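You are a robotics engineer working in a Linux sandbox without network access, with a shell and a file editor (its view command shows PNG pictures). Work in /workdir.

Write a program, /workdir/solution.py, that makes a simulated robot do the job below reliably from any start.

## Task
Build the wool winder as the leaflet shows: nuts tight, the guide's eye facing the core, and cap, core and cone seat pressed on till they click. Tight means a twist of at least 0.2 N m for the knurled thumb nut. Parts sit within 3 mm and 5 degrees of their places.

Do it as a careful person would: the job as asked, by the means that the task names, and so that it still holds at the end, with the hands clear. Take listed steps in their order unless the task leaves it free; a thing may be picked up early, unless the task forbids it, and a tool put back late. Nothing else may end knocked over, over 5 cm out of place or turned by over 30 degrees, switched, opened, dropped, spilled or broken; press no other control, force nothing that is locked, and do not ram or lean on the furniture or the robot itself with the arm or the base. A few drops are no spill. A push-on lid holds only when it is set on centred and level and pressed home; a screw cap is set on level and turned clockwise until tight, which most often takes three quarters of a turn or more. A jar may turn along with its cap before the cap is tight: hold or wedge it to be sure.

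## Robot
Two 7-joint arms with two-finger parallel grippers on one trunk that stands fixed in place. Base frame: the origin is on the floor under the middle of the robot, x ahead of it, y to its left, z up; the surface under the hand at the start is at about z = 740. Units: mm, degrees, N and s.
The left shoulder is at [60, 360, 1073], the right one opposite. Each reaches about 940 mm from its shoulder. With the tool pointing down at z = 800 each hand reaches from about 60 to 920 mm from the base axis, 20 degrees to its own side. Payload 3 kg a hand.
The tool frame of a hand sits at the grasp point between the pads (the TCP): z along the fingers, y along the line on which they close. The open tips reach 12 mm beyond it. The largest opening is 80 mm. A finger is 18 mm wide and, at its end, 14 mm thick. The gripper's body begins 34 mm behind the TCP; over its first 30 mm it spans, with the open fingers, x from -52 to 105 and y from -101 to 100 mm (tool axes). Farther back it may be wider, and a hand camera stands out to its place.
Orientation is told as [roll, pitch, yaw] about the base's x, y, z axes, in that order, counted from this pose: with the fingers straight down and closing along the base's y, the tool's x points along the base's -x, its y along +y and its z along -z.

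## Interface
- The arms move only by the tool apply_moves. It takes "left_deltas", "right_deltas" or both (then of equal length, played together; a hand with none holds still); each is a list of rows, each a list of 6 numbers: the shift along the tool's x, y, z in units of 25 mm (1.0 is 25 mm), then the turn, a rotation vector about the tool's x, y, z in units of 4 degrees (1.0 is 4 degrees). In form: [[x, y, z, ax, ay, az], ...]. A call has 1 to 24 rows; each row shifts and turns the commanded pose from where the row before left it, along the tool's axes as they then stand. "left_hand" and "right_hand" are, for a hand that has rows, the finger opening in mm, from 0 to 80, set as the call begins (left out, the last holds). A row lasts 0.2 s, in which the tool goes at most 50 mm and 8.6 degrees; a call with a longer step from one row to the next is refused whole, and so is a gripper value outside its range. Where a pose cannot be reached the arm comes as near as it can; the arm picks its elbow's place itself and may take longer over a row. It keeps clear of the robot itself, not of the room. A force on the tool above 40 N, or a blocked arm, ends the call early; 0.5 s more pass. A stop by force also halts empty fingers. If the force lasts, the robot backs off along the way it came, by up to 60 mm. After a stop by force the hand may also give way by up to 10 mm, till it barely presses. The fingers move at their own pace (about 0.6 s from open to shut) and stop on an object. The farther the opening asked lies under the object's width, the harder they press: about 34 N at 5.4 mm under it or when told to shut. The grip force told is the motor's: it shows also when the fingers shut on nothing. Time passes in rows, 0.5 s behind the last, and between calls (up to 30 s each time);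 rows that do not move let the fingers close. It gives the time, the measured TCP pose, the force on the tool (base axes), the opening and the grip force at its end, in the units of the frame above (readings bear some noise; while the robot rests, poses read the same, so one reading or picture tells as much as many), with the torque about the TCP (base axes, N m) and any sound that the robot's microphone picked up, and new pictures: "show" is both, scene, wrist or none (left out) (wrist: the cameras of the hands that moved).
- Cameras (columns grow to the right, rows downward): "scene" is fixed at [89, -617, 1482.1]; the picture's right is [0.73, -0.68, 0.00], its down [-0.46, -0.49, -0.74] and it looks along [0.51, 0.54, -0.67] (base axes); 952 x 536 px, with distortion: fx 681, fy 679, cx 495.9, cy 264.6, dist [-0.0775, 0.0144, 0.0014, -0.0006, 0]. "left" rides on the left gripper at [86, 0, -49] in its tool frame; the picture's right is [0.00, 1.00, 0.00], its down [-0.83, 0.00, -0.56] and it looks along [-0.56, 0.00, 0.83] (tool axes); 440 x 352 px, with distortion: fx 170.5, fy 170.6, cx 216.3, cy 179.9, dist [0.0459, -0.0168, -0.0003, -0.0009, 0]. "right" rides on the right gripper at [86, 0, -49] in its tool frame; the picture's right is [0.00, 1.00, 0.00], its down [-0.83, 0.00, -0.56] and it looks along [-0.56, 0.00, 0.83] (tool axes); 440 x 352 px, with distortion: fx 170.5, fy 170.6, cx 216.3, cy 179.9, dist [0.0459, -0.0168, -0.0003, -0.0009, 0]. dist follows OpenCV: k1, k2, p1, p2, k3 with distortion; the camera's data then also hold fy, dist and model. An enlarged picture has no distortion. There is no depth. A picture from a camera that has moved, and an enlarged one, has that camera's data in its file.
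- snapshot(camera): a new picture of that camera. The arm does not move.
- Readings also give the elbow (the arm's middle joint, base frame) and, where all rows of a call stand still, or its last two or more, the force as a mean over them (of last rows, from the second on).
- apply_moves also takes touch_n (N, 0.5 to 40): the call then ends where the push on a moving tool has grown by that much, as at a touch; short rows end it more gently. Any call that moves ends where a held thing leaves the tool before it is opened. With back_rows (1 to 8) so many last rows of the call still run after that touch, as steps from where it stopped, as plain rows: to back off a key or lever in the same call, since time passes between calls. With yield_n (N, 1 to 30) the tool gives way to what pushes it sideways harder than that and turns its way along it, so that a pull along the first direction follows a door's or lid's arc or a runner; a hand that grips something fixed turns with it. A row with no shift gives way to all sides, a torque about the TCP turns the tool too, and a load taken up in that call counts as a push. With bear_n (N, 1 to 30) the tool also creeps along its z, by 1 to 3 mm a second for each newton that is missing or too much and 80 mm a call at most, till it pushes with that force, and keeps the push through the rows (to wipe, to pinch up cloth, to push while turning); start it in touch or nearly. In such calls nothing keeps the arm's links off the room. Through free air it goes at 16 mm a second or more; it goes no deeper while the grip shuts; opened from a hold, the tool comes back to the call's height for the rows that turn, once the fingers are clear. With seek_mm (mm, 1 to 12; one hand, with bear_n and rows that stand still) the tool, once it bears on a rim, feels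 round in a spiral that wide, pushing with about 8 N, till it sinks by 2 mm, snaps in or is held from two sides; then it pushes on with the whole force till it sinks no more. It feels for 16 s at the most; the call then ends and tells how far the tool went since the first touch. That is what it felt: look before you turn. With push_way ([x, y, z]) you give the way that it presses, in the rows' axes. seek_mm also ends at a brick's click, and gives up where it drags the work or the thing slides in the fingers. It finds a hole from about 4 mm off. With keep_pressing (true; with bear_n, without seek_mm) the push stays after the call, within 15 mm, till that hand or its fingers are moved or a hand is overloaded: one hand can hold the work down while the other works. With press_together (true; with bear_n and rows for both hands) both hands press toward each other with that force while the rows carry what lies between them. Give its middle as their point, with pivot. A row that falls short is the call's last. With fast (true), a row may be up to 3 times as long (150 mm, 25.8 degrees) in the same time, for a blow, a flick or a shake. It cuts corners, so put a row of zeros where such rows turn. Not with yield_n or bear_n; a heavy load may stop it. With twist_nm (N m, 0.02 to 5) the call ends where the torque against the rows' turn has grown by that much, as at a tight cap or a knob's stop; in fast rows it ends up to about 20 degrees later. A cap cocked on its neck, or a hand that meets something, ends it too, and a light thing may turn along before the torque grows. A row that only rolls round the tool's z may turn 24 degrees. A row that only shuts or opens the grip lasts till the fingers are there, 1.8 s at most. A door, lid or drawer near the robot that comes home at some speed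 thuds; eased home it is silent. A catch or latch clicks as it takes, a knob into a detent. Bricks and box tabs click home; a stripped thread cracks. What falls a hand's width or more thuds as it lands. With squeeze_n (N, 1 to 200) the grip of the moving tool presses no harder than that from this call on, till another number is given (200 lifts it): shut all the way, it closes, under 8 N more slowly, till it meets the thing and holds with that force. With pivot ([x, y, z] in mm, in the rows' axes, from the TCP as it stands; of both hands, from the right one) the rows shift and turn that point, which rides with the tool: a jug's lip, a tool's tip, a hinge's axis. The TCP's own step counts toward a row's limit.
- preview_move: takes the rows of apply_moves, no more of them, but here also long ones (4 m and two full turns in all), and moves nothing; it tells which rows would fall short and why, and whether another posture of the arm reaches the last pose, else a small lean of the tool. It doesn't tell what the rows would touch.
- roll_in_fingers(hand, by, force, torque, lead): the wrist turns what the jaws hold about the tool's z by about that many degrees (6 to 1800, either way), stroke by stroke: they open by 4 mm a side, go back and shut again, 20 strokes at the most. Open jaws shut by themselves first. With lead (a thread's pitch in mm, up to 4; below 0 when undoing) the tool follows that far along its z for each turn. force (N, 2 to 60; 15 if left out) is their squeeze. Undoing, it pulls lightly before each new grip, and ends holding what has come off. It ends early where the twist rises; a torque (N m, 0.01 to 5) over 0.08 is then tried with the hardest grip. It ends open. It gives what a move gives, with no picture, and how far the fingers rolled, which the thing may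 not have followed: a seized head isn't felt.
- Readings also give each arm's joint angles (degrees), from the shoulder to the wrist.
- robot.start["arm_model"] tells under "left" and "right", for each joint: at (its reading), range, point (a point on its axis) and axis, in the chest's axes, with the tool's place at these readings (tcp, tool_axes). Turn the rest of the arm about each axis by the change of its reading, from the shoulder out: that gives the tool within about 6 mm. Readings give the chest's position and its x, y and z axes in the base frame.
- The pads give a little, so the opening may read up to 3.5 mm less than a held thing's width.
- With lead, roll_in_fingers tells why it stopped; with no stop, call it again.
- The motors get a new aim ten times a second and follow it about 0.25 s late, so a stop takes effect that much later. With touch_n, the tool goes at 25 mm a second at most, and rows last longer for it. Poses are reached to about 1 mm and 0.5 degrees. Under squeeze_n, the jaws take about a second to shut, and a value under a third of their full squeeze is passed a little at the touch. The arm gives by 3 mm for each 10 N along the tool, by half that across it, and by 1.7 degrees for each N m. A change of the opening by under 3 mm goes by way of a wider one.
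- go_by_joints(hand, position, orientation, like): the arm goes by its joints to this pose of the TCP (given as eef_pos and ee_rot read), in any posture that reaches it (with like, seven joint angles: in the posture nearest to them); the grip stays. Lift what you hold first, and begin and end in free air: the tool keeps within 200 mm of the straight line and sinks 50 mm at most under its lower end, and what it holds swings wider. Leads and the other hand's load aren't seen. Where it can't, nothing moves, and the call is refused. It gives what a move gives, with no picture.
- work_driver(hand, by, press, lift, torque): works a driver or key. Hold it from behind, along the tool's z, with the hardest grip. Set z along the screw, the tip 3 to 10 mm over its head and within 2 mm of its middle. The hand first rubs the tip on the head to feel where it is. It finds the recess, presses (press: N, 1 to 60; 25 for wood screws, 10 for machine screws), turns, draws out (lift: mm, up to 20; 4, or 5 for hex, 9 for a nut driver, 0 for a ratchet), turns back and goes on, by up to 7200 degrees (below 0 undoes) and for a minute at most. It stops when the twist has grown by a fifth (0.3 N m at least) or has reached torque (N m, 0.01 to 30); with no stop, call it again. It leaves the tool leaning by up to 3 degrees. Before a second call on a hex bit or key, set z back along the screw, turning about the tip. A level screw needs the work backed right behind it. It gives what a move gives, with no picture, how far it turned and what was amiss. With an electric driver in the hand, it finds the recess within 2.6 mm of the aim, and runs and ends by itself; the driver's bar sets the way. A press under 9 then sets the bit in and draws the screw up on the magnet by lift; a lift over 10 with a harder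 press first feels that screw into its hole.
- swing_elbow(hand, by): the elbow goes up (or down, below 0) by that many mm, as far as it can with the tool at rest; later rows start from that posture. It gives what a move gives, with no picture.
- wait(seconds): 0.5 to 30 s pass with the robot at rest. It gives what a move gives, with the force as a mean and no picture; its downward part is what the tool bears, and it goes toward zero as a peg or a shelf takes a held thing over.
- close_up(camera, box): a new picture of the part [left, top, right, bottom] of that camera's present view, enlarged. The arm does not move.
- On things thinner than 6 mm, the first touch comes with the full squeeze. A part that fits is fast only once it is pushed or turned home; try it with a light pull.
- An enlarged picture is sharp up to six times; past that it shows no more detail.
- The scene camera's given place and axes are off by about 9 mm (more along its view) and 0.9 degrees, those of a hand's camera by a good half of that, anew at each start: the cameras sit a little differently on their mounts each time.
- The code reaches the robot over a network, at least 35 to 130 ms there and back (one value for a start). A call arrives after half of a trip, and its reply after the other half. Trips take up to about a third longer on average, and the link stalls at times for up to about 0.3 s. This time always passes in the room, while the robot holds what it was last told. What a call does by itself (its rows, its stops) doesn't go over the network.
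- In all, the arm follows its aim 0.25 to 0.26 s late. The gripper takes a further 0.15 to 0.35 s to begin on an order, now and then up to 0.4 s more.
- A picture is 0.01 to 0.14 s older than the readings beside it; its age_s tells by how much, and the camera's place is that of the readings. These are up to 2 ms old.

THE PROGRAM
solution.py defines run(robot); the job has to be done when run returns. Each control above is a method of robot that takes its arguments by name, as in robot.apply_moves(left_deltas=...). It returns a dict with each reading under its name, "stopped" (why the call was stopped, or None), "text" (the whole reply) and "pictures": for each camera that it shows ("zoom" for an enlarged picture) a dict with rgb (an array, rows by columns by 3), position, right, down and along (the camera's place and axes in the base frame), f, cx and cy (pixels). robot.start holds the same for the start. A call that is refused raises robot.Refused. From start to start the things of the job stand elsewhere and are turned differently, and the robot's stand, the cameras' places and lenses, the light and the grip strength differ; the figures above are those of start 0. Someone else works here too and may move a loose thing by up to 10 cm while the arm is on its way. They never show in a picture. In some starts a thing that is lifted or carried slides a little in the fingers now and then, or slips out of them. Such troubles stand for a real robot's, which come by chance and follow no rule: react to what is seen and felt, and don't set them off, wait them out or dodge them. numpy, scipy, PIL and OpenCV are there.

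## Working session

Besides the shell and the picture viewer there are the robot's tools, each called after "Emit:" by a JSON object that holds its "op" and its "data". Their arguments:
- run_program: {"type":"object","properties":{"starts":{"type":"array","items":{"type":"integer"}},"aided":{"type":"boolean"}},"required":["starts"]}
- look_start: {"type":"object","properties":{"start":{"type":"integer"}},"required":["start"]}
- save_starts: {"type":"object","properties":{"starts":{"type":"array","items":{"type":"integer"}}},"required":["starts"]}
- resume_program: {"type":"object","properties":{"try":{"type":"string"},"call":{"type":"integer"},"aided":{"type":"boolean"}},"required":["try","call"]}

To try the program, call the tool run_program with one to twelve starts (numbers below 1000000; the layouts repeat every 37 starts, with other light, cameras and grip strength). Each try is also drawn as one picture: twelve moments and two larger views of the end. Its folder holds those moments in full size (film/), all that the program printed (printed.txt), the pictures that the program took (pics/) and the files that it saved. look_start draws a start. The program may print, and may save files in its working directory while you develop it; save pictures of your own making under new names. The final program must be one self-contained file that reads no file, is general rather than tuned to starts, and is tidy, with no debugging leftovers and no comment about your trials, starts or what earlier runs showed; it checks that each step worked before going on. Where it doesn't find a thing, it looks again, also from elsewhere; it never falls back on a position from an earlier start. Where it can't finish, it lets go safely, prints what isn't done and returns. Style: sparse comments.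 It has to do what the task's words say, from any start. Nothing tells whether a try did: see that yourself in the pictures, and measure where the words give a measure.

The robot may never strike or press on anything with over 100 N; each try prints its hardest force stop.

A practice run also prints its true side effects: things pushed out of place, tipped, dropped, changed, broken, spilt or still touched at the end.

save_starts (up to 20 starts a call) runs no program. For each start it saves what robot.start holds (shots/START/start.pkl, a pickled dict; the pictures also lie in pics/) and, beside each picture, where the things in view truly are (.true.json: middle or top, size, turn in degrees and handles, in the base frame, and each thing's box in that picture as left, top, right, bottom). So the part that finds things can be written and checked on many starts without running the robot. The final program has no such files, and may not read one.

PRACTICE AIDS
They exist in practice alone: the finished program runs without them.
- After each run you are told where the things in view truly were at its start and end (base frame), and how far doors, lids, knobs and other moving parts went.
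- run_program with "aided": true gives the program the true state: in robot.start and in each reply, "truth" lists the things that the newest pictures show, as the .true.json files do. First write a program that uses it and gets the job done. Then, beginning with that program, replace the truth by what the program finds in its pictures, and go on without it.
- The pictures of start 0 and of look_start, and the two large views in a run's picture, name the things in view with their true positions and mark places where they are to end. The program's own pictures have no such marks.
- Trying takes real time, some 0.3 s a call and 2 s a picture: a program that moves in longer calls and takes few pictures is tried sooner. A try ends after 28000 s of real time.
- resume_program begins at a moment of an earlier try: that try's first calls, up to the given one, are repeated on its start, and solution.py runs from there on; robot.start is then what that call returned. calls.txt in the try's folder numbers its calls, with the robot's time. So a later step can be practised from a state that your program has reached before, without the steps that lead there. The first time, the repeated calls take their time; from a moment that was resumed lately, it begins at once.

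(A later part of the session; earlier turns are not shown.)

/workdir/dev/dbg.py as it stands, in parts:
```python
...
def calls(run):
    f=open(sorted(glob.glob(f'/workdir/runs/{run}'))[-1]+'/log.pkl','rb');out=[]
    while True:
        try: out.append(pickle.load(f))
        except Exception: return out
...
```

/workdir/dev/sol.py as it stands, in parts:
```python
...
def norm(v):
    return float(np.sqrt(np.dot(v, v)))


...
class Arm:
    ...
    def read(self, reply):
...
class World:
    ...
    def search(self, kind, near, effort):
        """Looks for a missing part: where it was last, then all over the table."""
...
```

```bash
cd /workdir/dev; cat depths.py; python depths.py; cat dbg.py show.py rep.py pics.py srch.py; ls ../runs | tail -30
```

```text
import glob,re,collections,sys
D=collections.defaultdict(list)
for d in sorted(glob.glob('../runs/0[12]*')):
    if d[8:11]<'019':continue
    try:lines=open(d+'/notes.txt').read().split('\n')
    except: continue
    cur=None
    for l in lines:
        m=re.search(r'== fit (.*)',l)
        if m: cur=[d[8:].replace('_start',':')];D[m[1]].append(cur)
        m=re.search(r'(lowered|sought) (\S+)',l)
        if m and cur: cur.append(m[1][0]+'%.1f'%float(m[2]))
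        m=re.search(r'verify gear cover \S+ \[\s*\S+\s+\S+\s+(\S+?)\s*\]',l)
        if m and cur and len(cur)>1 and cur is D['gear cover'][-1]: cur.append('v'+m[1])
        if '== screw' in l or '== press' in l: cur=None
for k,v in D.items():
    v=[x for x in v if len(x)>1]
    print('##',k,' | '.join((x[0]+' ' if len(x)>2 and k=='gear cover' or len(x)>4 else '')+' '.join(x[1:]) for x in v))
## white gear l40.1 s-0.3 | l0.7 | l65.4 s1.2 | l0.4 | l0.8 | l1.1 | l24.3 s1.0 | l0.9 | l0.7 | l56.0 s1.1 | l65.5 s1.8 | l0.4 | l-0.2 | l1.2 | l0.0 | l64.8 s0.6 | l0.4 | l0.3 | l0.7 | l0.6 | l0.3 | l63.7 s-0.3 | l0.9 | l0.4 | l0.2 | l1.0 | l0.3 | l53.8 s0.3 | l0.6 | l0.7 | l0.2 | l0.8 | 024:41 l66.5 s3.1 l3.1 s3.1 | l3.8 s0.7 | l0.0 | l-0.1 | l0.2
## yellow gear l0.2 | l0.4 | l0.3 | l0.6 | l0.7 | l0.7 | l32.9 s0.8 | l0.8 | l32.0 s-0.1 | l0.8 | l0.7 | l0.9 | l1.1 | l0.6 | l0.3 | l30.5 s0.1 | l30.9 s-0.1 | l0.5 | l0.2 | l0.7 | l-0.1 | l20.9 s-0.2 | l0.7 | l32.0 s-0.4 | l32.2 s0.2 | l0.2 | l0.4 | l31.9 s0.3 | l5.0 s0.4 | l0.7 | l-0.2 | l0.8 | l0.9 | l-0.4 | l0.2 | l0.4
## orange gear l41.8 s0.3 | l0.7 | l41.5 s0.3 | l41.2 s0.7 | l41.9 s0.6 | l0.8 | l0.2 | l42.6 s1.1 | l0.7 | l42.9 s0.7 | l41.3 s0.8 | l40.1 s-0.1 | l0.9 | l42.5 s1.2 | l40.9 s0.3 | l41.7 s0.5 | l17.8 s0.3 | l41.9 s1.2 | l41.2 s0.7 | l11.6 s0.6 | l0.2 | l41.0 s-0.1 | l40.6 s-0.0 | l-0.5 | l41.1 s0.1 | l0.3 | l16.6 s-0.6 | l0.6 | l41.2 s0.5 | l0.7 | l0.5 | l0.8 | l42.0 s0.9 | l-0.7 | l0.1 | l42.5 s0.5
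## spacer l27.4 s-0.3 | l-0.1 | l0.1 | l47.1 s0.1 | l0.2 | l0.6 | l-0.2 | l-0.3 | l0.4 | l47.0 s0.1 | l1.4 | l-0.5 | l4.4 s3.2 | l0.5 | l28.6 s0.5 | l28.0 s-0.1 | 019:9 l45.9 s27.6 l27.6 s-0.6 | l0.5 | l0.2 | l20.6 s-0.6 | l1.5 | l-0.2 | l-0.1 | l-0.5 | l0.5 | l28.8 s0.7 | l0.1 | l45.8 s-0.8 | l0.1 | l0.8 | l0.6 | l51.8 s43.7 | l0.7 | l0.3 | l0.9 | l45.4 s-0.5 | l28.1 s0.0 | l0.9 | l46.7 s0.2 | l-0.0 | l0.1 | l0.1 | l0.9 | l46.6 s0.2 | l0.2 | l27.8 s27.0 | l28.4 s0.5 | 023:39 l47.1 s28.2 l28.2 s0.4 | l28.5 s28.4 | l0.2 | 023:40 l48.0 s39.7 l39.8 s39.0 | l0.0 | l27.2 s-1.7 | l27.8 s-0.3 | l27.6 s-0.6 | l-0.5 | l-0.6 | l46.6 s-0.2 | l-0.2 | l0.1 | l28.3 s28.6 | l-0.0 | l47.0 s27.9 l0.4 | l46.0 s0.0 | l0.5 | l47.0 s0.6 | l0.1 | l0.7 | l27.6 s-0.2 | l46.9 s28.4 l0.6 | l-0.6 | l46.0 s-0.4 | l27.9 s-0.1 | l0.4 | l28.2 s-0.2 | l28.0 s-0.0 | l-0.1 | l27.8 s-0.9 | l27.9 s0.0 | l28.9 s28.8 | l0.2 | l-0.4 | l47.4 s1.1
## gear cover 019:10 l13.3 s0.3 v0.45 | 019:11 l2.6 s0.9 v0.58 | 019:38 l2.0 s0.5 v0.29 | 019:49 l22.0 s0.5 v0.44 | 019:7 l1.4 v0.56 | 019:8 l22.6 s0.7 v0.38 | 019:9 l2.2 s0.6 v0.44 | 021:7 l1.9 v0.79 | 021:8 l22.6 s2.2 l2.2 s0.6 v0.29 | 022:10 l13.0 s-0.0 v0.49 | 022:13 l2.8 s1.2 v0.3 | 022:15 l0.9 v0.33 | 022:16 l-0.2 v0.24 | 022:17 l0.8 v0.8 | 022:18 l21.4 s0.2 v0.69 | 022:19 l0.5 v0.14 | 022:38 l22.3 s0.2 v0.18 | 022:6 l7.4 s-1.2 v0.09 | 022:7 l2.2 s0.6 v0.5 | 023:15 l21.8 s11.6 l11.6 s0.4 v0.16 | 023:37 l0.4 v0.48 | 023:39 l2.0 s0.6 v0.38 | 023:40 l21.8 s0.1 v-0.43 | 023:41 l24.0 s14.4 l14.0 s2.5 l1.8 v0.36 | 023:42 l22.0 s-0.1 v0.11 | 023:44 l15.6 s0.1 v0.1 | 023:45 l0.6 v0. | 023:50 l7.6 s0.2 v0.51 | 023:52 l0.2 v0.15 | 023:86 l1.8 v0.84 | 024:37 l1.9 v1.41 | 024:39 l2.5 s0.9 v0.73 | 024:41 l21.7 s0.6 v0.62 | 024:42 l1.8 v0.08 | 024:45 l-0.3 v0.29 | 024:76 l2.5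 s0.7 v0.37
## thumb nut l6.1 | l5.2 | l6.8 | l16.5 s6.2 | l5.8 | l7.0 | l15.5 s5.8 | l6.0 | l6.2 | l6.1 | l16.3 s6.3 | l6.4 | 019:7 l14.2 s8.0 l8.0 s8.0 | l5.8 | l15.6 s5.9 | l17.0 s6.7 | l6.5 | l6.3 | l6.1 | l6.5 | l5.7 | l6.1 | l6.6 | l6.7 | l6.4 | l5.0 | l6.2 | l6.7 | l5.5 | l5.9 | l6.0 | l6.0 | l5.0 | l5.7 | l6.6 | l6.5 | l6.7 | l6.4 | l6.2 | l15.4 s6.5 | l6.9 | l5.4 | l6.2 | l6.0 | l5.9 | l6.3 | l6.3 | l15.7 s5.8 | l5.4 | l6.6 | l6.2 | l7.0 | l6.8 | l15.7 s6.2 | l5.6 | l6.1 | l6.0 | l15.6 s6.0 | l5.9 | l5.7 | l6.2 | l6.6 | l14.8 s4.8 | l5.1 | l6.2 | l5.7 | l6.0 | l6.6 | l5.6 | l5.8 | l6.2 | l6.1 | l6.1 | l6.4 | l5.8 | l5.7 | l6.2 | l5.7 | l6.6 | l15.6 s5.7 | l6.6 | l15.2 s6.4 | l6.0 | l6.0 | l6.1 | l5.4 | l5.8 | l6.3 | l6.0 | l6.2 | l6.4 | l6.0 | l5.6 | l5.9 | l5.1 | l15.6 s5.8 | l6.7 | l15.6 s5.9 | l6.3 | l6.6 | l5.7 | l6.2
## crank l1.2 | l21.4 s1.1 | l0.5 | l0.6 | l1.4 | l1.2 | l22.2 s0.4 | l-0.1 | l0.5 | l0.6 | l0.7 | l22.0 s0.8 | l1.0 | l0.3 | 022:6 l13.1 s12.7 l12.2 s0.9 | l-0.3 | l12.9 s0.7 | l0.2 | 023:39 l14.2 s12.5 l12.5 s12.6 l12.2 s12.3 l12.4 s12.4 l12.1 s12.4 l12.2 s-5.1 | l0.3 | l12.1 s-0.4 | l-0.4 | l12.2 s0.1 | l0.4 | l12.7 s0.6 | l0.2 | l13.4 s1.5 | l12.4 s12.1 l0.3 | l39.9 s37.0 | l13.0 s0.8 | l11.7 s0.1 | l22.4 s0.8 | l0.8 | 024:76 l20.9 s12.2 l12.2 s12.3 l12.0 s11.9 l11.8 s11.8 l11.6 s11.6 l11.9
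## platter l12.4 s-0.2 | l12.5 s0.5 | l12.2 s0.2 | l12.6 s0.4 | l12.1 s0.4 | l12.4 s0.2 | l0.2 | l-0.4 | l0.1 | l-0.3 | l-0.2 | l12.2 s0.2 | l0.4 | l12.3 s0.2 | l0.8 | l-0.1 | l12.1 s-0.1 | l12.3 s0.2 | l12.2 s0.2 | l13.0 s1.2 | l12.4 s0.4 | l12.2 s0.3 | l12.4 s0.5 | l0.4 | l12.4 s0.6 | l0.2 | l0.0 | l12.9 s1.0 | l11.9 s0.1 | l-0.1 | l11.6 s0.6
## axle cap l1.1 | l0.5 | l1.7 | l1.4 | l10.1 s1.3 | l2.2 | l9.2 s1.3 | l1.4 | l1.0 | l1.5 | l2.2 | l1.2 | l2.0 | l2.3 | l2.3 | l2.2 | l2.2 | l1.9 | l2.2 | l0.6 | l1.4 | l1.7 | l2.2 | l2.4 | l2.2 | l1.8 | l2.2 | l1.6 | l1.4 | l1.8 | l2.2
## core l-0.0 | l1.1 | l0.8 | l0.5 | l-0.2 | l0.4 | l0.7 | l-0.0 | l1.0 | l0.5 | l0.6 | l0.3 | l0.1 | l0.7 | l0.9 | l0.3 | l1.1 | l0.5 | l-0.7 | l0.5 | l0.7 | l0.3 | l0.5 | l0.9 | l0.4 | l0.2 | l0.4 | l0.1 | l0.1 | l0.4 | l0.2
## tension disc l25.8 s-3.4 | l22.9 s0.4 | l-0.3 | l22.8 s-0.2 | l25.0 s-3.6 | l23.7 s0.9 | l-0.8 | l42.2 s0.1 | l-0.6 | l23.5 s0.4 | l0.3 | l23.3 s0.5 | l0.6 | l41.8 s-0.5 | l0.8 | l0.2 | l25.9 s-3.2 | l0.1 | l25.5 s-6.3 | l22.9 s0.0 | l25.7 s-2.2 | l23.4 s0.5 | l43.4 s-4.6 | l0.3 | l45.2 s-4.0 | l23.9 s0.8 | l25.7 s-3.7 | l0.1 | l0.3 | l0.5 | l25.8 s-5.8 | l22.8 s-0.2 | l25.9 s-3.1 | l0.5 | l25.9 s-2.7 | l23.4 s0.2 | l25.9 s-3.2 | l23.1 s0.1 | l43.5 s-4.4 | l22.5 s-0.9 | l43.6 s-3.9 | l23.2 s-0.1 | l45.0 s-4.0 | l0.6 | l-0.8 | l23.6 s0.5 | l44.8 s-3.8 | l0.1 | l25.2 s-2.9 | l0.1 | l25.6 s-4.0 | l0.3 | l-0.7 | l0.5 | l26.1 s-2.7 | l0.4 | l25.9 s-1.6 | l0.2 | l-0.1 | l23.4 s0.4 | l25.7 s-5.1 | l0.8
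## tension spring l13.1 s-2.6 | l-0.1 | 019:38 l32.5 s3.7 l3.7 s-7.3 | l-0.2 | l32.0 s-0.9 | l32.1 s-0.4 | l1.2 | l-0.6 | l12.6 s-1.4 | l31.6 s-1.6 | l31.4 s-1.6 | l32.7 s-0.4 | l-0.5 | l31.6 s-0.6 | l32.0 s-0.7 | l31.0 s-2.2 | l0.5 | l0.6 | l0.6 | l-0.1 | l13.0 s-0.9 | l-0.4 | l14.0 s0.0 | 023:50 l36.6 s25.9 l25.6 s20.3 l20.3 s19.9 | l13.7 s-0.3 | l0.5 | l0.2 | l0.3 | l32.3 s-0.8 | l31.5 s-0.3 | l0.3 | l-0.2
## cone seat l1.1 | l0.8 | l0.5 | l0.5 | l0.5 | l13.1 s0.7 | l1.1 | l0.1 | l0.5 | l0.5 | l-0.4 | l13.6 s1.0 | l0.9 | l1.1 | l0.2 | l0.6 | l13.2 s0.5 | l0.8 | l14.8 s1.1 | l2.7 | l0.7 | l0.7 | l0.4 | l13.8 s0.5 | l0.6 | l13.5 s0.6 | l13.3 s0.8 | l-0.1 | l14.0 s0.9 | l14.7 s0.9
## yarn guide l1.9 | l-1.0 | l-0.4 | l-0.7 | l-0.7 | l0.7 | l-0.2 | l-0.6 | l-0.2 | l0.9 | l16.0 s-2.7 | l0.6 | l-1.0 | l1.4 | l-1.4 | l0.2 | l0.3 | l-0.1 | 023:40 l17.2 s14.9 l15.0 s12.7 l12.6 s10.7 l10.8 s8.9 l9.1 s7.1 l7.3 s5.3 l5.4 s3.5 l3.3 s1.0 | l0.3 | l0.1 | l0.3 | l0.3 | l0.2
import pickle,sys,time,glob
from sol import *
from mont import mont
np.set_printoptions(precision=2,suppress=True,linewidth=170)
PAL=dict(table=(90,140,90),plain=(255,255,255),blue=(255,80,0),teal=(255,255,0),green=(0,255,0),yellow=(0,255,255),red=(0,0,255),wood=(0,120,200))
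def labels(v):
    n,t=v.sorted[:2];im=np.zeros(v.rgb.shape,np.uint8)
    for k,c in PAL.items():im[n==COLOURS.index(k)]=c
    im[(n==2)&(t<.62)]=(0,0,0);return im
def draw(v,items,z=1,im=None):
    im=cv2.resize(v.rgb[...,::-1] if im is None else im,None,fx=z,fy=z,interpolation=cv2.INTER_CUBIC)
    for shape,pose in items:
        e=Edges(v,shape,pose)
        for p in e.pixels: cv2.circle(im,tuple((((p+.5)*z-.5)*8).astype(int)),8,(255,0,255),-1,cv2.LINE_AA,3)
    return im
def load(run): return pickle.load(open(glob.glob(f'/workdir/runs/{run}')[0]+'/log.pkl','rb'))
def calls(run):
    f=open(sorted(glob.glob(f'/workdir/runs/{run}'))[-1]+'/log.pkl','rb');out=[]
    while True:
        try: out.append(pickle.load(f))
        except Exception: return out
def opened(r):
    r=dict(r);r['pictures']={n:{**p,'rgb':cv2.imdecode(p['rgb'],1)} for n,p in r['pictures'].items()};return r
class End(BaseException): pass
class Replay:
    replayed=True
    class Refused(Exception):pass
    def __init__(s,run,stop=10**9):
        s.L=calls(run);s.start=opened(s.L[0][2]);s.n=0;s.clock=0;s.stop=stop
    def __getattr__(s,name):
        def call(**k):
            s.n+=1
            if s.n>=min(len(s.L),s.stop): raise End()
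            if name=='preview_move' and s.L[s.n][0]!=name: s.n-=1;return {'text':''}
            while s.L[s.n][0]!=name and (name=='close_up' or s.L[s.n][0]=='preview_move'): s.n+=1
            if s.L[s.n][0]!=name:
                s.n-=1;m=s.n
                while s.L[m][0] not in('apply_moves','start'):m-=1
                return opened(s.L[m][2])
            r=s.L[s.n][2];s.clock=r.get('clock',s.clock);return opened(r)
        return call
NAMES={'large white gear':WHITE_GEAR,'yellow gear':YELLOW_GEAR,'small orange gear':ORANGE_GEAR,'black spacer':SPACER,'gear cover':COVER,'red crank':CRANK,'black platter':PLATTER,'yarn guide':GUIDE,'white tension disc':DISC,'tension spring':SPRING,'black axle cap':CAP,'teal core':CORE,'knurled thumb nut':NUT}
def truths(L):
    out=[]
    for n,k,r in L:
        for t in r.get('truth') or []:
            kind=NAMES.get(t['name'],CONE if 'cone' in t['name'] else None)
            if kind and not any(k is kind and norm(c-t['centre'])<3 for k,c,_ in out): out.append((kind,np.array(t['centre']),t))
    return out
def compare(w,L):
    T=truths(L);bad=[];err=[]
    for kind,c,t in T:
        x=min(w.parts(),key=lambda x:norm(x.centre-c));d=norm(x.centre-c)
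        if x.kind is not kind: bad.append(f'{kind.name} as {x.kind.name}'+str({k.name[:9]:round(float(v),2) for k,v in x.scores.items()}))
        if d>(7 if kind is CRANK else 3.5): bad.append(f'{kind.name}{c} off {d:.0f}')
        elif kind is not CRANK: err.append(d)
    print(len(T),'true',len(w.parts()),'found; mean err %.2f max %.2f'%(np.mean(err),np.max(err)),'min score',np.round(min(t.scores[t.kind] or 9 for t in w.parts()),2),bad)

import sol
_h=open('/workdir/dev/hook.py').read();exec(_h[_h.index('_KINDS = '):_h.index('def _saving')])
sol.note=lambda *a:print(*[round(float(w),2) if isinstance(w,(float,np.floating)) else w for w in a])
class Still:
    class Refused(Exception):pass
    "answers previews only"
    def __init__(s,run): s.start=opened(calls(run)[0][2])
    def preview_move(s,**k): return {'text':''}
def job_at(run,n,replay=False):
    r=Replay(run) if replay else Still(run)
    j=Job(r);_restore(j,pickle.load(open(sorted(glob.glob(f'/workdir/runs/{run}'))[-1]+f'/state_{n}.pkl','rb')))
    if replay: r.n=n
    return j
_job_at=job_at
def job_at(run,n,replay=False):
    j=_job_at(run,n,replay)
    if not replay:
        for a in j.world.arms:
            def play(rows,opening=None,a=a,**k):
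                for row in np.array(rows): a.aim=a.aim@Pose(row[:3]*25,turn(row[3:]*4))
                a.pose=a.aim
                if a.load:a.load.pose=a.pose@a.grip
                return True
            a.play=play
    return j
"show.py run a b side [truth word]"
from dbg import *
run,a,b,s=sys.argv[1],int(sys.argv[2]),int(sys.argv[3]),sys.argv[4];word=sys.argv[5] if len(sys.argv)>5 else None
L=calls(run)
for i in range(a,b+1):
    n,k,r=L[i]
    if n=='close_up':print(i,'pic');continue
    ex=[x[:170] for x in r['text'].split('\n') if any(w in x for w in('reach','stopped','short','heard','on the row','seek','felt','sank'))]
    kk={x.replace('_deltas',''):(len(y) if 'deltas' in x else y) for x,y in k.items() if x not in('like','orientation')}
    if n=='preview_move':print(i,'preview',kk,ex);continue
    p=np.array(r[s+'_eef_pos'])
    t=sorted([t for t in r.get('truth') or [] if word and word in t['name']],key=lambda t:norm(p-t['centre']))[:1]
    print(i,kk,p,r[s+'_ee_rot'],'w',r[s+'_gripper_width'],'q',np.array(r[s+'_joint angles']).astype(int),[(x['centre'],x['tilt']) for x in t],ex)
"brief report of runs: troubles, weak scores, jumps of things, final errors"
from dbg import *
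import re,os
for d in sorted(glob.glob(f'/workdir/runs/{sys.argv[1]}*')):
    run=os.path.basename(d);N=open(d+'/notes.txt').read().split('\n');L=calls(run)
    print('==',run,open(d+'/printed.txt').read().strip().replace('\n',' | ')[-300:])
    for l in N:
        t=l.split()
        if len(t)<3:continue
        k=t[2];show=k in('TROUBLE','search','set','unwind','DROP','Traceback') or l.startswith('  File') and 'in run' not in l or not l.startswith(('[',' '))
        f=[float(x) for x in re.findall(r'-?\d+\.\d*',l)]
        if k=='verify':show=f[0]<(0.27 if 'yellow' in l else 0.42)
        if k=='load':show=max(f[:2])<0.42 or max(map(abs,f[2:5]))>2.5 or max(map(abs,f[5:8]))>2.5
        if k=='examine':show=max(f[:-3])<0.42 or max(map(abs,f[-3:]))>5.5
        if k=='study':show=max(f[:-6])<0.45
        if k=='shut':show=max(map(abs,f[1:4]))>3
        if k=='sought':show=f[0]>7 or f[0]<-2
        if k=='socket':show=f[1]<0.6
        if k=='grasp':show=float(l.split('lean')[1].split()[0])>26
        if show:print('  ',l[:int(os.environ.get('W',170))])
    print('   seeks',sum(' sought ' in l for l in N),'tight',[l.split('tighten ')[1].replace('(fingers rolled:','').replace('stopped: the twist at the wrist rose to the torque asked for)','T') for l in N if ' tighten ' in l],'turned',round(sum(float(l.split()[3]) for l in N if ' stroke ' in l)),'heard',[(i,x[7:27]) for i,(n,k,r) in enumerate(L) for x in r['text'].split('\n') if x.startswith('heard')],'force',[(i,r['stopped'][:60]) for i,(n,k,r) in enumerate(L) if i and r.get('stops so far')!=L[i-1][2].get('stops so far') and r.get('stops so far') and r.get('stopped')][:3])
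"pics.py run call call ... -> /tmp/a.png"
from dbg import *
L=calls(sys.argv[1]);ims=[]
idx=[]
for a in sys.argv[2:]:
    lo,_,hi=a.partition('-');idx+=[i for i in range(int(lo),int(hi or lo)+1) if L[i][0]=='close_up']
for i in idx:
    im=cv2.resize(opened(L[i][2])['pictures']['zoom']['rgb'][...,::-1],(330,264),interpolation=cv2.INTER_AREA).copy()
    cv2.putText(im,str(i),(4,18),0,.6,(0,255,255),2);ims.append(im)
while len(ims)%5 and len(ims)>5: ims.append(ims[0]*0)
cv2.imwrite('/tmp/a.png',np.vstack([np.hstack(ims[i:i+5]) for i in range(0,len(ims),5)]))
"srch.py run state kindname pic pic..: sightings in these pictures"
from dbg import *
def view_at(j,L,i):
    a=j.world.arms[L[i][1]['camera']=='right'];m=i
    while L[m][0] not in('apply_moves','go_by_joints'):m-=1
    load,a.load=a.load,None;a.read(L[m][2]);a.load=load
    return View(opened(L[i][2])['pictures']['zoom'],a.camera,(fingers(round(a.width)),a.pose))
if __name__=='__main__':
    run,n=sys.argv[1],int(sys.argv[2]);j=job_at(run,n);w=j.world;L=calls(run)
    kinds=[k for k in PARTS if w.lacks(k)];print([k.name for k in kinds])
    V=[view_at(j,L,int(i)) for i in sys.argv[3:]]
    for vs in (V[:1],V):
        t0=time.time()
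        for t in w.sightings(vs,kinds,True)[:7]: print(len(vs),t.kind.name,t.centre,t.pose.axis,np.round(t.scores[t.kind],2),'overlap %.2f'%t.blob.overlap(t.kind,t.pose),[o.kind.name for o in w.parts() if o.accounts_for(t)])
        print(round(time.time()-t0,1),'s')
021_start7
021_start8
022_start10
022_start13
022_start15
022_start16
022_start17
022_start18
022_start19
022_start38
022_start6
022_start7
023_start15
023_start37
023_start39
023_start40
023_start41
023_start42
023_start44
023_start45
023_start50
023_start51
023_start52
023_start86
024_start37
024_start39
024_start41
024_start42
024_start45
024_start76
```

```bash
cd /workdir/runs; for d in 02[0-4]_start*; do if [ -f $d/notes.txt ]; then echo -n "$d: "; python - <<E
import re
L=open('$d/notes.txt').read().split('\n')
out=[]
last=None
for l in L:
    m=re.search(r'stroke (\S+) z (\S+)',l)
    if m: last=float(m.group(2))
    if 'tighten' in l and 'torque asked' in l: out.append(last)
print(out)
E
fi; done
```

```text
021_start7: []
021_start8: []
022_start10: [41.1, 42.7, 58.6]
022_start13: [43.8, 42.2, 59.8]
022_start15: [43.0, 41.7]
022_start16: [43.0, 42.8, 60.5]
022_start17: [43.6, 44.1, 60.5]
022_start18: [42.9, 45.7, 59.1]
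022_start19: [43.2, 42.6, 59.5]
022_start38: [43.6, 43.7, 59.7]
022_start6: [42.7, 42.8, 60.8]
022_start7: [42.9, 43.6, 59.8]
023_start15: [43.2, 42.5, 60.0]
023_start37: [43.1, 42.6, 58.9]
023_start39: [43.0, 42.3, 60.6]
023_start40: [41.2, 42.3, 60.2]
023_start41: [43.0, 42.4, 60.4]
023_start42: [42.7, 42.5, 59.2]
023_start44: [42.9, 42.8, 60.3]
023_start45: [42.7, 42.8]
023_start50: [43.2, 44.0, 59.7]
023_start51: []
023_start52: [42.2, 42.2, 58.8]
023_start86: [43.2, 43.6, 59.4]
024_start37: [42.7, 46.0, 59.3]
024_start39: [43.3, 42.6, 59.9]
024_start41: [42.4, 44.1, 59.9]
024_start42: [42.8, 43.8, 59.8]
024_start45: [42.5, 42.4, 60.0]
024_start76: [42.8, 44.2]
```

```bash
cd /workdir/runs; grep -n -E "== (fit|screw) (gear cover|thumb)|lowered|sought|screw |tighten|verify gear cover|verify thumb" 022_start18/notes.txt | sed -n '/gear cover/,$p' | cut -c1-170 | head -32; cd ../dev; python - <<'E'
from dbg import *
for run in ('022_start18','024_start37','022_start10','023_start40','024_start41'):
    L=calls(run)
    last={}
    for n,k,r in L:
        for t in r.get('truth') or []:
            if 'nut' in t['name'] or 'cover' in t['name']: last[(t['name'],tuple(np.round(np.array(t['centre'][:2])/30)))]=(t['centre'],t.get('tilt'))
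    print(run,[v for k,v in last.items() if v[0][2]>770])
E
```

```text
73:[171 300s] == fit gear cover
83:[183 323s]   lowered 21.45 force [-0.7 -0.5 -1.1] off [ 0.2  -0.77]
84:[184 333s]   sought 0.25 force [ 0.9 -1.2  0.9] off [-1.23  0.72] clock: 332.9
85:[187 335s]   verify gear cover 0.83 [-1.27  1.23  0.69] turn -0.03
86:[187 335s] == fit thumb nut
92:[199 349s]   lowered 6.16 force [-0.6 -0.9 -0.2] off [0.13 0.08]
93:[202 352s]   verify thumb nut 0.68 [ 0.2  -0.24 -0.39] turn -0.0
94:[202 352s] == screw thumb nut
95:[202 352s] screw left 80 300 [-0.37 -0.54  6.16]
104:[253 455s]   tighten 0.3 (fingers rolled: 11.0 stopped: the twist at the wrist rose to the torque asked for)
105:[254 456s] == fit thumb nut
111:[267 479s] == fit thumb nut
117:[278 493s]   lowered 15.45 force [ 0.6 -1.8 -0.6] off [-0.23  0.96]
118:[279 499s]   sought 6.46 force [ 1.2  1.7 -1.2] off [-0.32  0.14] clock: 499.0
119:[282 501s]   verify thumb nut 0.69 [ 0.21  0.2  -0.49] turn 0.0
120:[282 501s] == screw thumb nut
121:[282 501s] screw left 64 300 [-1.38 -0.02  6.33]
130:[334 611s]   tighten 0.3 (fingers rolled: 21.0 stopped: the twist at the wrist rose to the torque asked for)
138:[345 633s]   lowered 21.99 force [-0.2  0.   0.2] off [1.39 1.09]
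139:[346 636s]   sought 0.85 force [0.1 0.1 0.6] off [0.47 0.56] clock: 635.9
150:[367 668s]   lowered 12.22 force [0.1 0.4 0.5] off [-0.52  0.52]
151:[368 672s]   sought 0.23 force [ 0.3 -0.1  0.8] off [0.16 0.13] clock: 672.1
160:[382 691s]   lowered 1.16 force [-0.5 -0.5  0.8] off [0.05 0.04]
171:[400 719s]   lowered 0.31 force [-0.6 -1.   3.9] off [0.95 0.  ]
179:[414 736s]   lowered 43.38 force [-0.7  0.1  0. ] off [-0.22 -0.14]
180:[415 744s]   sought -4.61 force [-0.5 -0.8  1. ] off [-0.77 -0.04] clock: 744.2
191:[433 776s]   lowered 0.3 force [ 0.2 -0.9  0.3] off [-0.14 -0.04]
201:[447 794s]   lowered 32.7 force [ 1.4  0.4 -0.1] off [-0.52 -0.79]
202:[448 800s]   sought -0.4 force [0.1 0.  1.5] off [-0.26  1.26] clock: 799.5
204:[451 802s] == fit thumb nut
213:[463 822s]   lowered 6.9 force [-0.2 -0.5  0.6] off [-0.19  0.15]
214:[466 825s]   verify thumb nut 0.71 [-0.13 -0.1  -0.37] turn 0.0
022_start18 [([621.0, 3.0, 780.0], 0), ([626.0, 78.0, 821.0], 0), ([622.0, 105.0, 791.0], 0), ([651.0, -96.0, 820.0], 1), ([622.0, -100.0, 791.0], 0)]
024_start37 [([545.0, 102.0, 833.0], 0), ([623.0, 103.0, 781.0], 1), ([647.0, 13.0, 818.0], 1), ([622.0, 0.0, 794.0], 0), ([565.0, -63.0, 835.0], 0), ([557.0, -35.0, 808.0], 0)]
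022_start10 [([549.0, 51.0, 829.0], 0), ([621.0, 52.0, 780.0], 0), ([622.0, -50.0, 791.0], 0), ([556.0, -116.0, 832.0], 0), ([557.0, -85.0, 808.0], 0)]
023_start40 [([543.0, 206.0, 834.0], 0), ([622.0, 202.0, 780.0], 0), ([623.0, 273.0, 818.0], 0), ([622.0, 305.0, 791.0], 0), ([648.0, 116.0, 820.0], 0), ([622.0, 100.0, 791.0], 0)]
024_start41 [([546.0, 4.0, 833.0], 1), ([427.0, 478.0, 1023.0], 8), ([622.0, 3.0, 780.0], 0), ([643.0, 87.0, 817.0], 0), ([622.0, 105.0, 791.0], 0), ([648.0, -86.0, 819.0], 0), ([622.0, -100.0, 791.0], 0)]
```

```bash
cd /workdir/runs; grep -n -A45 "== fit gear cover" 024_start37/notes.txt | cut -c1-190; ls 024_start37 | grep -v state_
```

```text
45:[110 180s] == fit gear cover
46-[112 186s] examine gear cover ((gear cover 0.93)) [ 0.01 -0.74  0.06]
47-[112 186s] grasp left gear cover tcp in part [48.  0. 10.] lean 0.0 roll (568.48 -88.27) q7 -68.4
48-[115 190s]   shut 51.4 error [-1.1  -1.21  0.26] force [-0.7  0.9 -0.3]
49-[117 195s]   load (0.8 0.74) [0.43 0.41 0.  ] [-0.11 -0.18  0.15]
50-[117 195s]   base shift True [-0.03  0.1   0.  ]
51-[117 195s]   verify white gear 0.75 [ 0.85 -0.22 -0.04] turn -0.0
52-[117 195s]   verify yellow gear 0.41 [ 0.39 -0.14  0.26] turn 0.07
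53-[117 195s]   verify orange gear 0.53 [-0.11 -0.25  0.18] turn 1.7
54-[117 195s]   verify spacer 0.63 [-0.16  0.39 -0.09] turn 0.0
55-[121 202s]   lowered 1.93 force [0.3 0.4 0.4] off [0.43 0.17]
56-[124 205s]   verify gear cover 0.66 [ 0.21 -0.06  1.41] turn -0.17
57-[124 205s] == fit thumb nut
58-[126 208s] examine thumb nut ((thumb nut 0.78) (tension disc 0.49)) [ 0.93  0.52 -0.07]
59-[126 208s] grasp left thumb nut tcp in part [ 0.   0.  15.2] lean 0.0 roll (500.07 -76.4) q7 -47.2
60-[129 212s]   shut 26.3 error [-0.24 -0.16  0.55] force [ 0.4 -0.7  0.2]
61-[131 216s]   load (0.8 0.74) [-0.2   0.65  0.43] [ 0.1  -0.09  0.  ]
62-[131 216s]   base shift True [ 0.03 -0.33  0.  ]
63-[135 220s]   lowered 5.42 force [-1.  -0.1  0.6] off [-0.01 -0.31]
64-[138 223s]   verify thumb nut 0.64 [ 0.35 -0.71 -0.47] turn -0.0
65-[138 223s] == screw thumb nut
66-[138 223s] screw left 88 300 [ 0.03 -0.33  5.42]
67-[143 236s]   stroke 300.5 z 48.0 w 25.9 [ 3.3 -0.1 -0.2] [-0.05  0.02 -0.01] None
68-[149 247s]   stroke 300.2 z 47.0 w 25.7 [-0.6  0.8  0.5] [ 0.    0.01 -0.01] None
69-[155 258s]   stroke 300.5 z 46.3 w 25.7 [ 1.1 -1.1  0.5] [ 0.03 -0.02 -0.01] None
70-[161 268s]   stroke 300.1 z 45.5 w 26.3 [-0.9  1.1 -0.3] [-0.01  0.03 -0.02] None
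71-[167 279s]   stroke 300.5 z 45.1 w 26.0 [-0.1  0.6 -1. ] [ 0.09 -0.07 -0.01] None
72-[173 289s]   stroke 300.5 z 44.1 w 25.8 [0.4 0.  0.1] [ 0.07 -0.03 -0.02] None
73-[179 300s]   stroke 300.5 z 43.2 w 25.9 [ 0.1 -1.1  1.8] [ 0.08 -0.04  0.03] None
74-[185 308s]   stroke 9.4 z 42.7 w 25.7 [ 0.4  1.2 -1.2] [-0.03 -0.04 -0.07] stopped in row 2 (left hand): the torque grew by the amount asked; the commanded pose is now the measured one
75-[189 325s]   tighten 0.3 (fingers rolled: 11.0 stopped: the twist at the wrist rose to the torque asked for)
76-[190 326s] == fit thumb nut
77-[192 328s] examine thumb nut ((thumb nut 0.86) (tension disc 0.5)) [-0.52  0.42 -0.04]
78-[192 328s] grasp left thumb nut tcp in part [ 0.   0.  15.2] lean 0.0 roll (677.4 67.18) q7 73.0
79-[195 333s]   shut 26.0 error [-0.39 -0.06 -0.05] force [-0.5  0.  -0.4]
80-[197 335s]   load (0.77 0.71) [ 0.1  -0.12  0.13] [-0.03 -0.71 -0.  ]
81-[197 335s]   base shift True [-0.62  0.52 -0.  ]
82-[201 340s]   lowered 5.84 force [-0.6  0.2  1.1] off [-0.11 -0.25]
83-[204 342s]   verify thumb nut 0.75 [ 0.25  0.32 -0.13] turn -0.0
84-[204 342s] == screw thumb nut
85-[204 342s] screw left 72 300 [-0.62  0.52  5.84]
86-[209 352s]   stroke 300.6 z 48.3 w 26.4 [ 0.4 -0.8 -0.1] [ 0.05 -0.04  0.02] None
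87-[215 363s]   stroke 300.7 z 47.6 w 26.5 [ 1.2 -1.5 -0.5] [ 0.04 -0.07 -0.02] None
88-[221 373s]   stroke 300.5 z 46.4 w 26.4 [ 0.8 -0.8  0. ] [-0.03 -0.02 -0.03] None
89-[227 382s]   stroke 139.1 z 46.0 w 25.8 [ 0.2  1.2 -0.2] [-0.09  0.07  0.02] stopped in row 8 (left hand): the torque grew by the amount asked; the commanded pose is now the measured one
90-[231 402s]   tighten 0.3 (fingers rolled: 37.0 stopped: the twist at the wrist rose to the torque asked for)
calls.txt
film
film.png
log.pkl
notes.txt
pics
printed.txt
solution.py
```

```bash
cd /workdir/runs; sed -n 120,131p 022_start18/notes.txt | cut -c1-200; for d in 02[2-4]_start*; do python - <<E
import re
L=open('$d/notes.txt').read().split('\n')
out=[];s=0
for l in L:
    m=re.search(r'screw (left|right) \S+ (\S+) \[.* (\S+?) *\]',l)
    if m: s=0;z=m[3];span=m[2]
    m=re.search(r'stroke (\S+) z (\S+)',l)
    if m: s+=float(m.group(1))
    m=re.search(r'rolled: (\S+)',l)
    if m: s+=float(m.group(1))
    if 'tighten' in l and 'torque asked' in l: out.append('%s/%s:%.1f'%(span,z,s/360))
print('$d',*out)
E
done
```

```text
[282 501s] == screw thumb nut
[282 501s] screw left 64 300 [-1.38 -0.02  6.33]
[288 517s]   stroke 300.0 z 51.9 w 25.9 [ 6.8 -2.  -0.3] [-0.02 -0.07 -0.04] None
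[294 528s]   stroke 299.8 z 51.4 w 25.8 [ 5.5 -5.8 -0.6] [ 0.   -0.12  0.05] None
[300 540s]   stroke 299.7 z 50.9 w 25.7 [1.3 1.1 3.1] [ 0.01 -0.02 -0.03] None
[306 551s]   stroke 299.9 z 49.4 w 25.6 [ 3.8 -1.5  0.8] [-0.03 -0.02  0.06] None
[312 562s]   stroke 300.1 z 49.4 w 26.0 [-1.2 -1.6  4.6] [ 0.04 -0.04 -0.02] None
[318 573s]   stroke 300.1 z 47.6 w 25.9 [ 4.5 -1.5 -0.6] [-0.01 -0.07 -0.01] None
[324 584s]   stroke 300.0 z 47.4 w 25.8 [ 4.7 -2.2 -0.3] [-0.05 -0.06 -0.01] None
[330 594s]   stroke 74.4 z 45.7 w 25.7 [-2.1  0.2  0.9] [-0.09  0.06  0.09] stopped in row 5 (left hand): the torque grew by the amount asked; the commanded pose is now the measured one
[334 611s]   tighten 0.3 (fingers rolled: 21.0 stopped: the twist at the wrist rose to the torque asked for)
[335 612s] == fit crank
022_start10 300/6.6:8.3 300/5.04:6.0 112/6.23:6.1
022_start13 300/6.73:6.2 300/5.15:6.1 116/5.55:6.1
022_start15 300/5.95:6.0 300/6.01:6.0
022_start16 300/5.05:6.1 300/5.71:6.1 116/6.65:6.1
022_start17 300/6.48:6.0 300/6.66:6.1 116/6.41:6.1
022_start18 300/6.16:6.0 300/6.33:6.1 116/6.9:6.1
022_start19 300/5.4:6.1 300/6.17:6.1 116/5.97:5.9
022_start38 300/5.57:6.0 300/6.01:6.1 112/6.29:6.1
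022_start6 300/5.8:6.1 300/5.4:6.0 116/6.31:6.2
022_start7 300/6.26:6.1 300/6.95:6.0 116/6.79:6.1
023_start15 300/6.21:6.0 300/5.58:6.0 116/6.06:6.1
023_start37 300/6.01:6.1 300/5.98:6.0 112/5.93:6.9
023_start39 300/5.68:6.3 300/6.:6.1 116/6.56:6.1
023_start41 300/5.67:6.1 300/5.9:6.1 116/6.47:6.2
023_start44 300/6.14:6.1 300/6.12:6.0 116/6.37:6.0
023_start45 300/5.76:6.0 300/5.69:6.0
023_start51
023_start52 300/5.7:6.1 300/6.66:6.0 116/6.42:5.8
024_start37 300/5.42:5.9 300/5.84:3.0 112/6.33:5.8
024_start39 300/6.03:6.3 300/6.23:6.0 116/6.25:6.1
024_start41 300/6.02:6.1 300/5.37:6.1 116/5.66:6.2
024_start76 300/5.71:6.1 300/6.36:6.2Traceback (most recent call last):
  File "<stdin>", line 10, in <module>
ValueError: could not convert string to float: '100.0)'
Traceback (most recent call last):
  File "<stdin>", line 10, in <module>
ValueError: could not convert string to float: '100.0)'
Traceback (most recent call last):
  File "<stdin>", line 10, in <module>
ValueError: could not convert string to float: '100.0)'
Traceback (most recent call last):
  File "<stdin>", line 10, in <module>
ValueError: could not convert string to float: '100.0)'
Traceback (most recent call last):
  File "<stdin>", line 10, in <module>
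ValueError: could not convert string to float: '100.0)'
Traceback (most recent call last):
  File "<stdin>", line 10, in <module>
ValueError: could not convert string to float: '100.0)'
```

```bash
cd /workdir/runs; for d in 024_start{37,41,39,42,45}; do echo "#### $d"; sed -n '/== fit yarn guide/,$p' $d/notes.txt | grep -v -E "verify|base shift|examine|shut" | cut -c1-175 | head -36; done
```

```text
#### 024_start37
[538 860s] == fit yarn guide
[540 863s] grasp right yarn guide tcp in part [  0.   0. 113.] lean 0.0 roll (611.34 3.93) q7 1.9
[545 872s]   load (0.71 0.64) [0.11 0.23 0.36] [ 0.06 -0.13  0.02]
[545 872s] MISAIM
[548 876s]   plug (0 0) 17.79 force [-0.3 -0.5  0.2] off [ 0.1  -0.32]
[550 877s]   load (0.26 0.16 0.34) [-46.07  -0.03 -40.41] [ -0.04 -72.2   -0.05]
[554 886s]   plug (0 0) 7.47 force [-0.6  0.6  0.8] off [-3.55  8.45]
[556 887s]   load (0.26 0.54) [-2.07 -0.49  3.41] [-0.09 -2.78 -0.75]
[560 893s]   plug (2 0) 4.3 force [0.1 0.8 0.2] off [-5.6   6.27]
[566 904s] unwind right (124.3 30.4 -143.4 149.8 21.3 57.5 -34.9)
[571 917s] TROUBLE Trouble('the yarn guide is not on its seat') ((left [553.   53.7 892.8] None) (right [ 429.8 -480.2 1029.9] None))
[571 917s] == fit yarn guide
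[571 917s] search yarn guide 0
[578 931s] study ((yarn guide 0.63)) [457.05  74.67 747.18] [-0.06  1.   -0.  ]
[580 948s] grasp right yarn guide tcp in part [ 0.  7. 41.] lean 0.48 roll (499.62 -46.94) q7 -25.0
[589 953s] meeting [430.  100.  818.6] [-0.25  0.71 -0.66] [-0.12 -0.7  -0.7 ] [446.99 184.2  891.15] [-0.25 -0.71 -0.66] [ 0.93  0.   -0.36]
[592 962s]   load (0.53 0.45) [-0.2   0.49 -0.98] [-0.    0.02  0.06]
[598 975s] unwind right (-144.7 38.6 129.1 148.5 -32.9 62.5 7.8)
[601 983s]   load (0.63 0.57) [-0.03  0.31  0.49] [ 0.1   0.06 -0.17]
[605 988s]   plug (0 0) 16.08 force [-0.6  0.  -0.2] off [ 0.75 -0.26]
[607 989s]   load (0.56 0.52) [0.75 0.16 0.01] [0.18 0.41 0.05]
[609 995s]   plug (0 0) 1.09 force [-0.4 -0.1  0.1] off [0.05 0.8 ]
#### 024_start41
[573 980s] == fit yarn guide
[575 984s] grasp right yarn guide tcp in part [  0.   0. 113.] lean 0.0 roll (567.61 13.12) q7 4.7
[580 992s]   load (0.71 0.67) [-0.65 -0.24  0.02] [ 0.34 -0.42 -0.04]
[580 992s] MISAIM
[584 998s]   plug (0 0) 18.06 force [0.1 0.8 0. ] off [-0.18  0.09]
[586 998s]   load (0.45 0.6) [-3.18  0.03 -0.01] [0.13 0.26 0.24]
[588 1002s]   plug (0 0) 15.99 force [ 0.5 -0.1 -0.5] off [ 0.14 -0.01]
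[590 1003s]   load (0.63 0.57) [ 1.01 -0.12  0.03] [ 0.   -0.12 -0.14]
[592 1009s]   plug (2 0) 1.07 force [0.4 1.3 0. ] off [ 0.06 -1.5 ]
#### 024_start39
[610 1101s] == fit yarn guide
[612 1105s] grasp right yarn guide tcp in part [  0.   0. 113.] lean 0.0 roll (683.28 11.62) q7 11.8
[618 1115s]   load (0.66 0.6) [-0.04 -0.07 -0.22] [ 0.29 -0.18  0.01]
[619 1116s] DROP yarn guide [602.47 143.87 835.9 ]
[620 1117s] TROUBLE Slipped('dropped on purpose') ((left [ 430.3  479.5 1031.2] None) (right [602.5 144.2 890.6] None))
[620 1117s] == fit yarn guide
[620 1117s] search yarn guide 0
[649 1185s] study ((yarn guide 0.3) (yarn guide 0.21) (yarn guide 0.19)) [611.99 126.73 802.61] [ 0.26 -0.46  0.85]
[649 1185s] TROUBLE Trouble('the yarn guide could not be taken') ((left [676.6 213.  898.5] None) (right [ 433.1 -482.1 1028.6] None))
[649 1185s] == fit yarn guide
[649 1185s] search yarn guide 0
[667 1215s] search yarn guide 1
[681 1226s] search yarn guide 2
[695 1242s] search yarn guide 3
[709 1257s] search yarn guide 4
[723 1270s] TROUBLE Trouble('no yarn guide is in sight') ((left [ 429.1  477.3 1030. ] None) (right [ 429.4 -478.4 1031.1] None))
[723 1270s] == fit yarn guide
[732 1310s] study ((yarn guide 0.32) (yarn guide 0.25) (yarn guide 0.12)) [616.51 114.28 771.5 ] [ 0.37 -0.91 -0.16]
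[732 1310s] TROUBLE Trouble('the yarn guide could not be taken') ((left [ 429.7  479.6 1030.2] None) (right [563.9 172.2 854.3] None))
[732 1310s] == fit yarn guide
[732 1310s] search yarn guide 0
[751 1343s] search yarn guide 1
[773 1383s] study ((yarn guide 0.19) (yarn guide 0.66)) [535.82 144.89 752.31] [-0.98  0.01 -0.18]
[775 1396s] grasp left yarn guide tcp in part [ 0.  0. 35.] lean 4.29 roll (480.38 20.95) q7 46.8
[780 1401s] meeting [430.   100.   786.37] [-0.15 -0.79 -0.59] [ 0.05 -0.6   0.8 ] [436.42   6.27 857.67] [-0.15  0.79 -0.59] [ 0.98  0.02 -0.21]
[784 1412s]   load (0.66 0.61) [ 0.17  0.34 -1.19] [ 0.03  0.44 -0.02]
[790 1424s] unwind left (-130.2 54.1 118.9 146.8 -47.3 74.0 20.1)
[792 1432s] TROUBLE Blocked('the right arm did not get through') ((left [ 430.2  480.3 1029.7] None) (right [578.6 117.2 897.4] None))
[798 1446s]   load (0.78 0.66) [0.64 0.91 0.56] [-0.46 -0.33 -0.04]
[802 1450s] set down yarn guide -0.63 [ 440.92 -219.72  797.76]
[804 1453s] == fit yarn guide
[806 1454s] grasp right yarn guide tcp in part [  0.   0. 113.] lean 0.0 roll (317.0 -41.05) q7 -41.7
[811 1462s]   load (0.63 0.58) [-0.71  1.01  0.14] [ 0.05 -1.02  0.17]
[815 1470s]   plug (0 0) 1.54 force [ 0.7 -0.4 -0.1] off [-0.44 -0.5 ]
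#### 024_start42
[560 954s] == fit yarn guide
[562 958s] grasp right yarn guide tcp in part [  0.   0. 113.] lean 0.0 roll (526.14 -2.04) q7 8.4
[567 968s]   load (0.54 0.6) [-0.33 -0.24  2.83] [-0.05 -3.94  0.08]
[568 970s] DROP yarn guide [433.02  24.18 836.12]
[569 972s] TROUBLE Slipped('dropped on purpose') ((left [ 430.5  480.1 1028.8] None) (right [432.5  28.3 893.8] None))
[569 972s] == fit yarn guide
[569 972s] search yarn guide 0
[588 998s] search yarn guide 1
[604 1017s] grasp right yarn guide tcp in part [  0.   0. 113.] lean 0.0 roll (443.32 -46.37) q7 -34.5
[610 1026s]   load (0.33 0.62) [-7.47 -0.46  4.11] [ 0.15  0.31 -0.07]
[614 1032s]   plug (0 0) 13.77 force [ 0.9 -0.2 -0.6] off [-2.03 -0.26]
[616 1033s]   load (0.62 0.57) [1.34 0.01 0.03] [ 0.28  0.48 -0.03]
[618 1040s]   plug (0 0) -0.64 force [ 0.9 -0.5  0.2] off [ 0.95 -0.49]
#### 024_start45
[631 1088s] == fit yarn guide
[633 1091s] grasp right yarn guide tcp in part [  0.   0. 113.] lean 0.0 roll (648.44 -6.04) q7 -8.0
[638 1101s]   load (0.64 0.59) [-0.72  0.35 -0.04] [ 0.15 -0.92 -0.05]
[642 1109s]   plug (0 0) 0.16 force [ 0.3 -0.1  0.7] off [0.54 0.21]
```

```bash
cd /workdir/dev; export OMP_NUM_THREADS=1 OPENBLAS_NUM_THREADS=1; python show.py 024_start39 786 794 right guide | cut -c1-330; python - <<'E'
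from dbg import *
L=calls('024_start39');last=None
for i,(n,k,r) in enumerate(L):
    if i>615:
        for t in r.get('truth') or []:
            if 'guide' in t['name'] and (last is None or norm(np.array(t['centre'])-last)>3): last=np.array(t['centre']);print(i,t['centre'],t['tilt'])
E
W=170 python rep.py 024_start41 | head -40
```

```text
786 {'right': 6, 'touch_n': 12} [431.3  40.5 836.8] [-52.5, -12.3, -178.3] w 17.8 q [ 146  -64 -116  139  -10    0 -156] [([431.0, 82.0, 801.0], 52)] []
787 {'right': 1, 'squeeze_n': 200, 'right_hand': 0.0} [431.6  40.3 836.6] [-52.5, -12.3, -178.3] w 4.6 q [ 146  -64 -116  139  -10    0 -156] [([431.0, 83.0, 802.0], 51)] []
788 {'left': 1, 'left_hand': 27.6} [431.6  40.4 836.7] [-52.5, -12.3, -178.3] w 4.6 q [ 146  -64 -116  139  -10    0 -156] [([431.0, 83.0, 802.0], 51)] []
789 {'left': 6} [431.4  40.6 836.7] [-52.5, -12.3, -178.3] w 4.6 q [ 146  -64 -116  139  -10    0 -156] [([431.0, 83.0, 802.0], 51)] []
790 {'left': 15} [431.4  40.7 836.7] [-52.5, -12.3, -178.3] w 4.6 q [ 146  -64 -116  139  -10    0 -156] [([431.0, 83.0, 802.0], 51)] []
791 {'hand': 'left', 'position': [430.0, 480.0, 1030.0]} [431.5  40.5 836.7] [-52.5, -12.3, -178.3] w 4.6 q [ 146  -64 -116  139  -10    0 -156] [([431.0, 83.0, 802.0], 51)] []
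792 {'right': 12} [578.6 117.2 897.4] [-2.0, -14.5, 102.4] w 4.6 q [163 -86 -92  92 -81  73 -27] [([579.0, 123.0, 843.0], 7)] ['right hand out of reach, approached as far as the arm can: row 11 (row 11: joint 1 at its end (1 is at the shoulder); short by 17.0 mm and 8.0 degrees)']
793 {'left': 1} [578.4 117.5 898.4] [-2.0, -14.5, 102.4] w 4.6 q [163 -86 -92  92 -81  73 -27] [([578.0, 124.0, 844.0], 7)] []
794 {'hand': 'left', 'position': [430.0, 480.0, 1030.0]} [578.4 117.5 898.4] [-2.0, -14.5, 102.4] w 4.6 q [163 -86 -92  92 -81  73 -27] [([578.0, 124.0, 844.0], 7)] []
616 [828.0, -288.0, 807.0] 0
617 [603.0, 134.0, 840.0] 1
619 [603.0, 144.0, 836.0] 0
620 [603.0, 144.0, 811.0] 0
731 [536.0, 144.0, 753.0] 100
783 [431.0, 82.0, 801.0] 52
792 [579.0, 123.0, 843.0] 7
795 [580.0, 122.0, 913.0] 7
796 [423.0, -479.0, 976.0] 8
797 [437.0, -219.0, 814.0] 1
799 [438.0, -219.0, 810.0] 1
800 [441.0, -221.0, 808.0] 0
802 [441.0, -220.0, 799.0] 0
810 [602.0, 133.0, 839.0] 2
812 [603.0, 103.0, 833.0] 1
815 [602.0, 103.0, 811.0] 1
== 024_start41 cpu 68 s, clock 1019 s
   [43 83s]   load (0.22 0.3 0.36) [-0.33 -0.3   3.14] [-0.02  1.8  -0.95]
   [51 103s] TROUBLE Trouble('the white gear did not go on') ((left [619.3  51.7 869. ] None) (right [ 430.2 -480.5 1031.6] None))
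   [57 110s] set down white gear 1.0 [420.15  39.62 763.  ]
   [150 279s] DROP gear cover [665.25   1.92 830.15]
   [151 280s] TROUBLE Slipped('dropped on purpose') ((left [665.6  -0.3 836.1] None) (right [ 431.6 -480.6 1029.8] None))
   [151 280s] search gear cover 0
   [160 295s]   verify orange gear 0.32 [-1.58  0.16 -0.17] turn 6.35
   [402 738s] examine tension spring ((spacer 0.0) (axle cap 0.01) (tension spring 0.0)) [-2.18 -1.24 -0.  ]Traceback (most recent call last):
  File "/workdir/dev/rep.py", line 15, in <module>
    if k=='study':show=max(f[:-6])<0.45
                       ~~~^^^^^^^^
ValueError: max() iterable argument is empty
```

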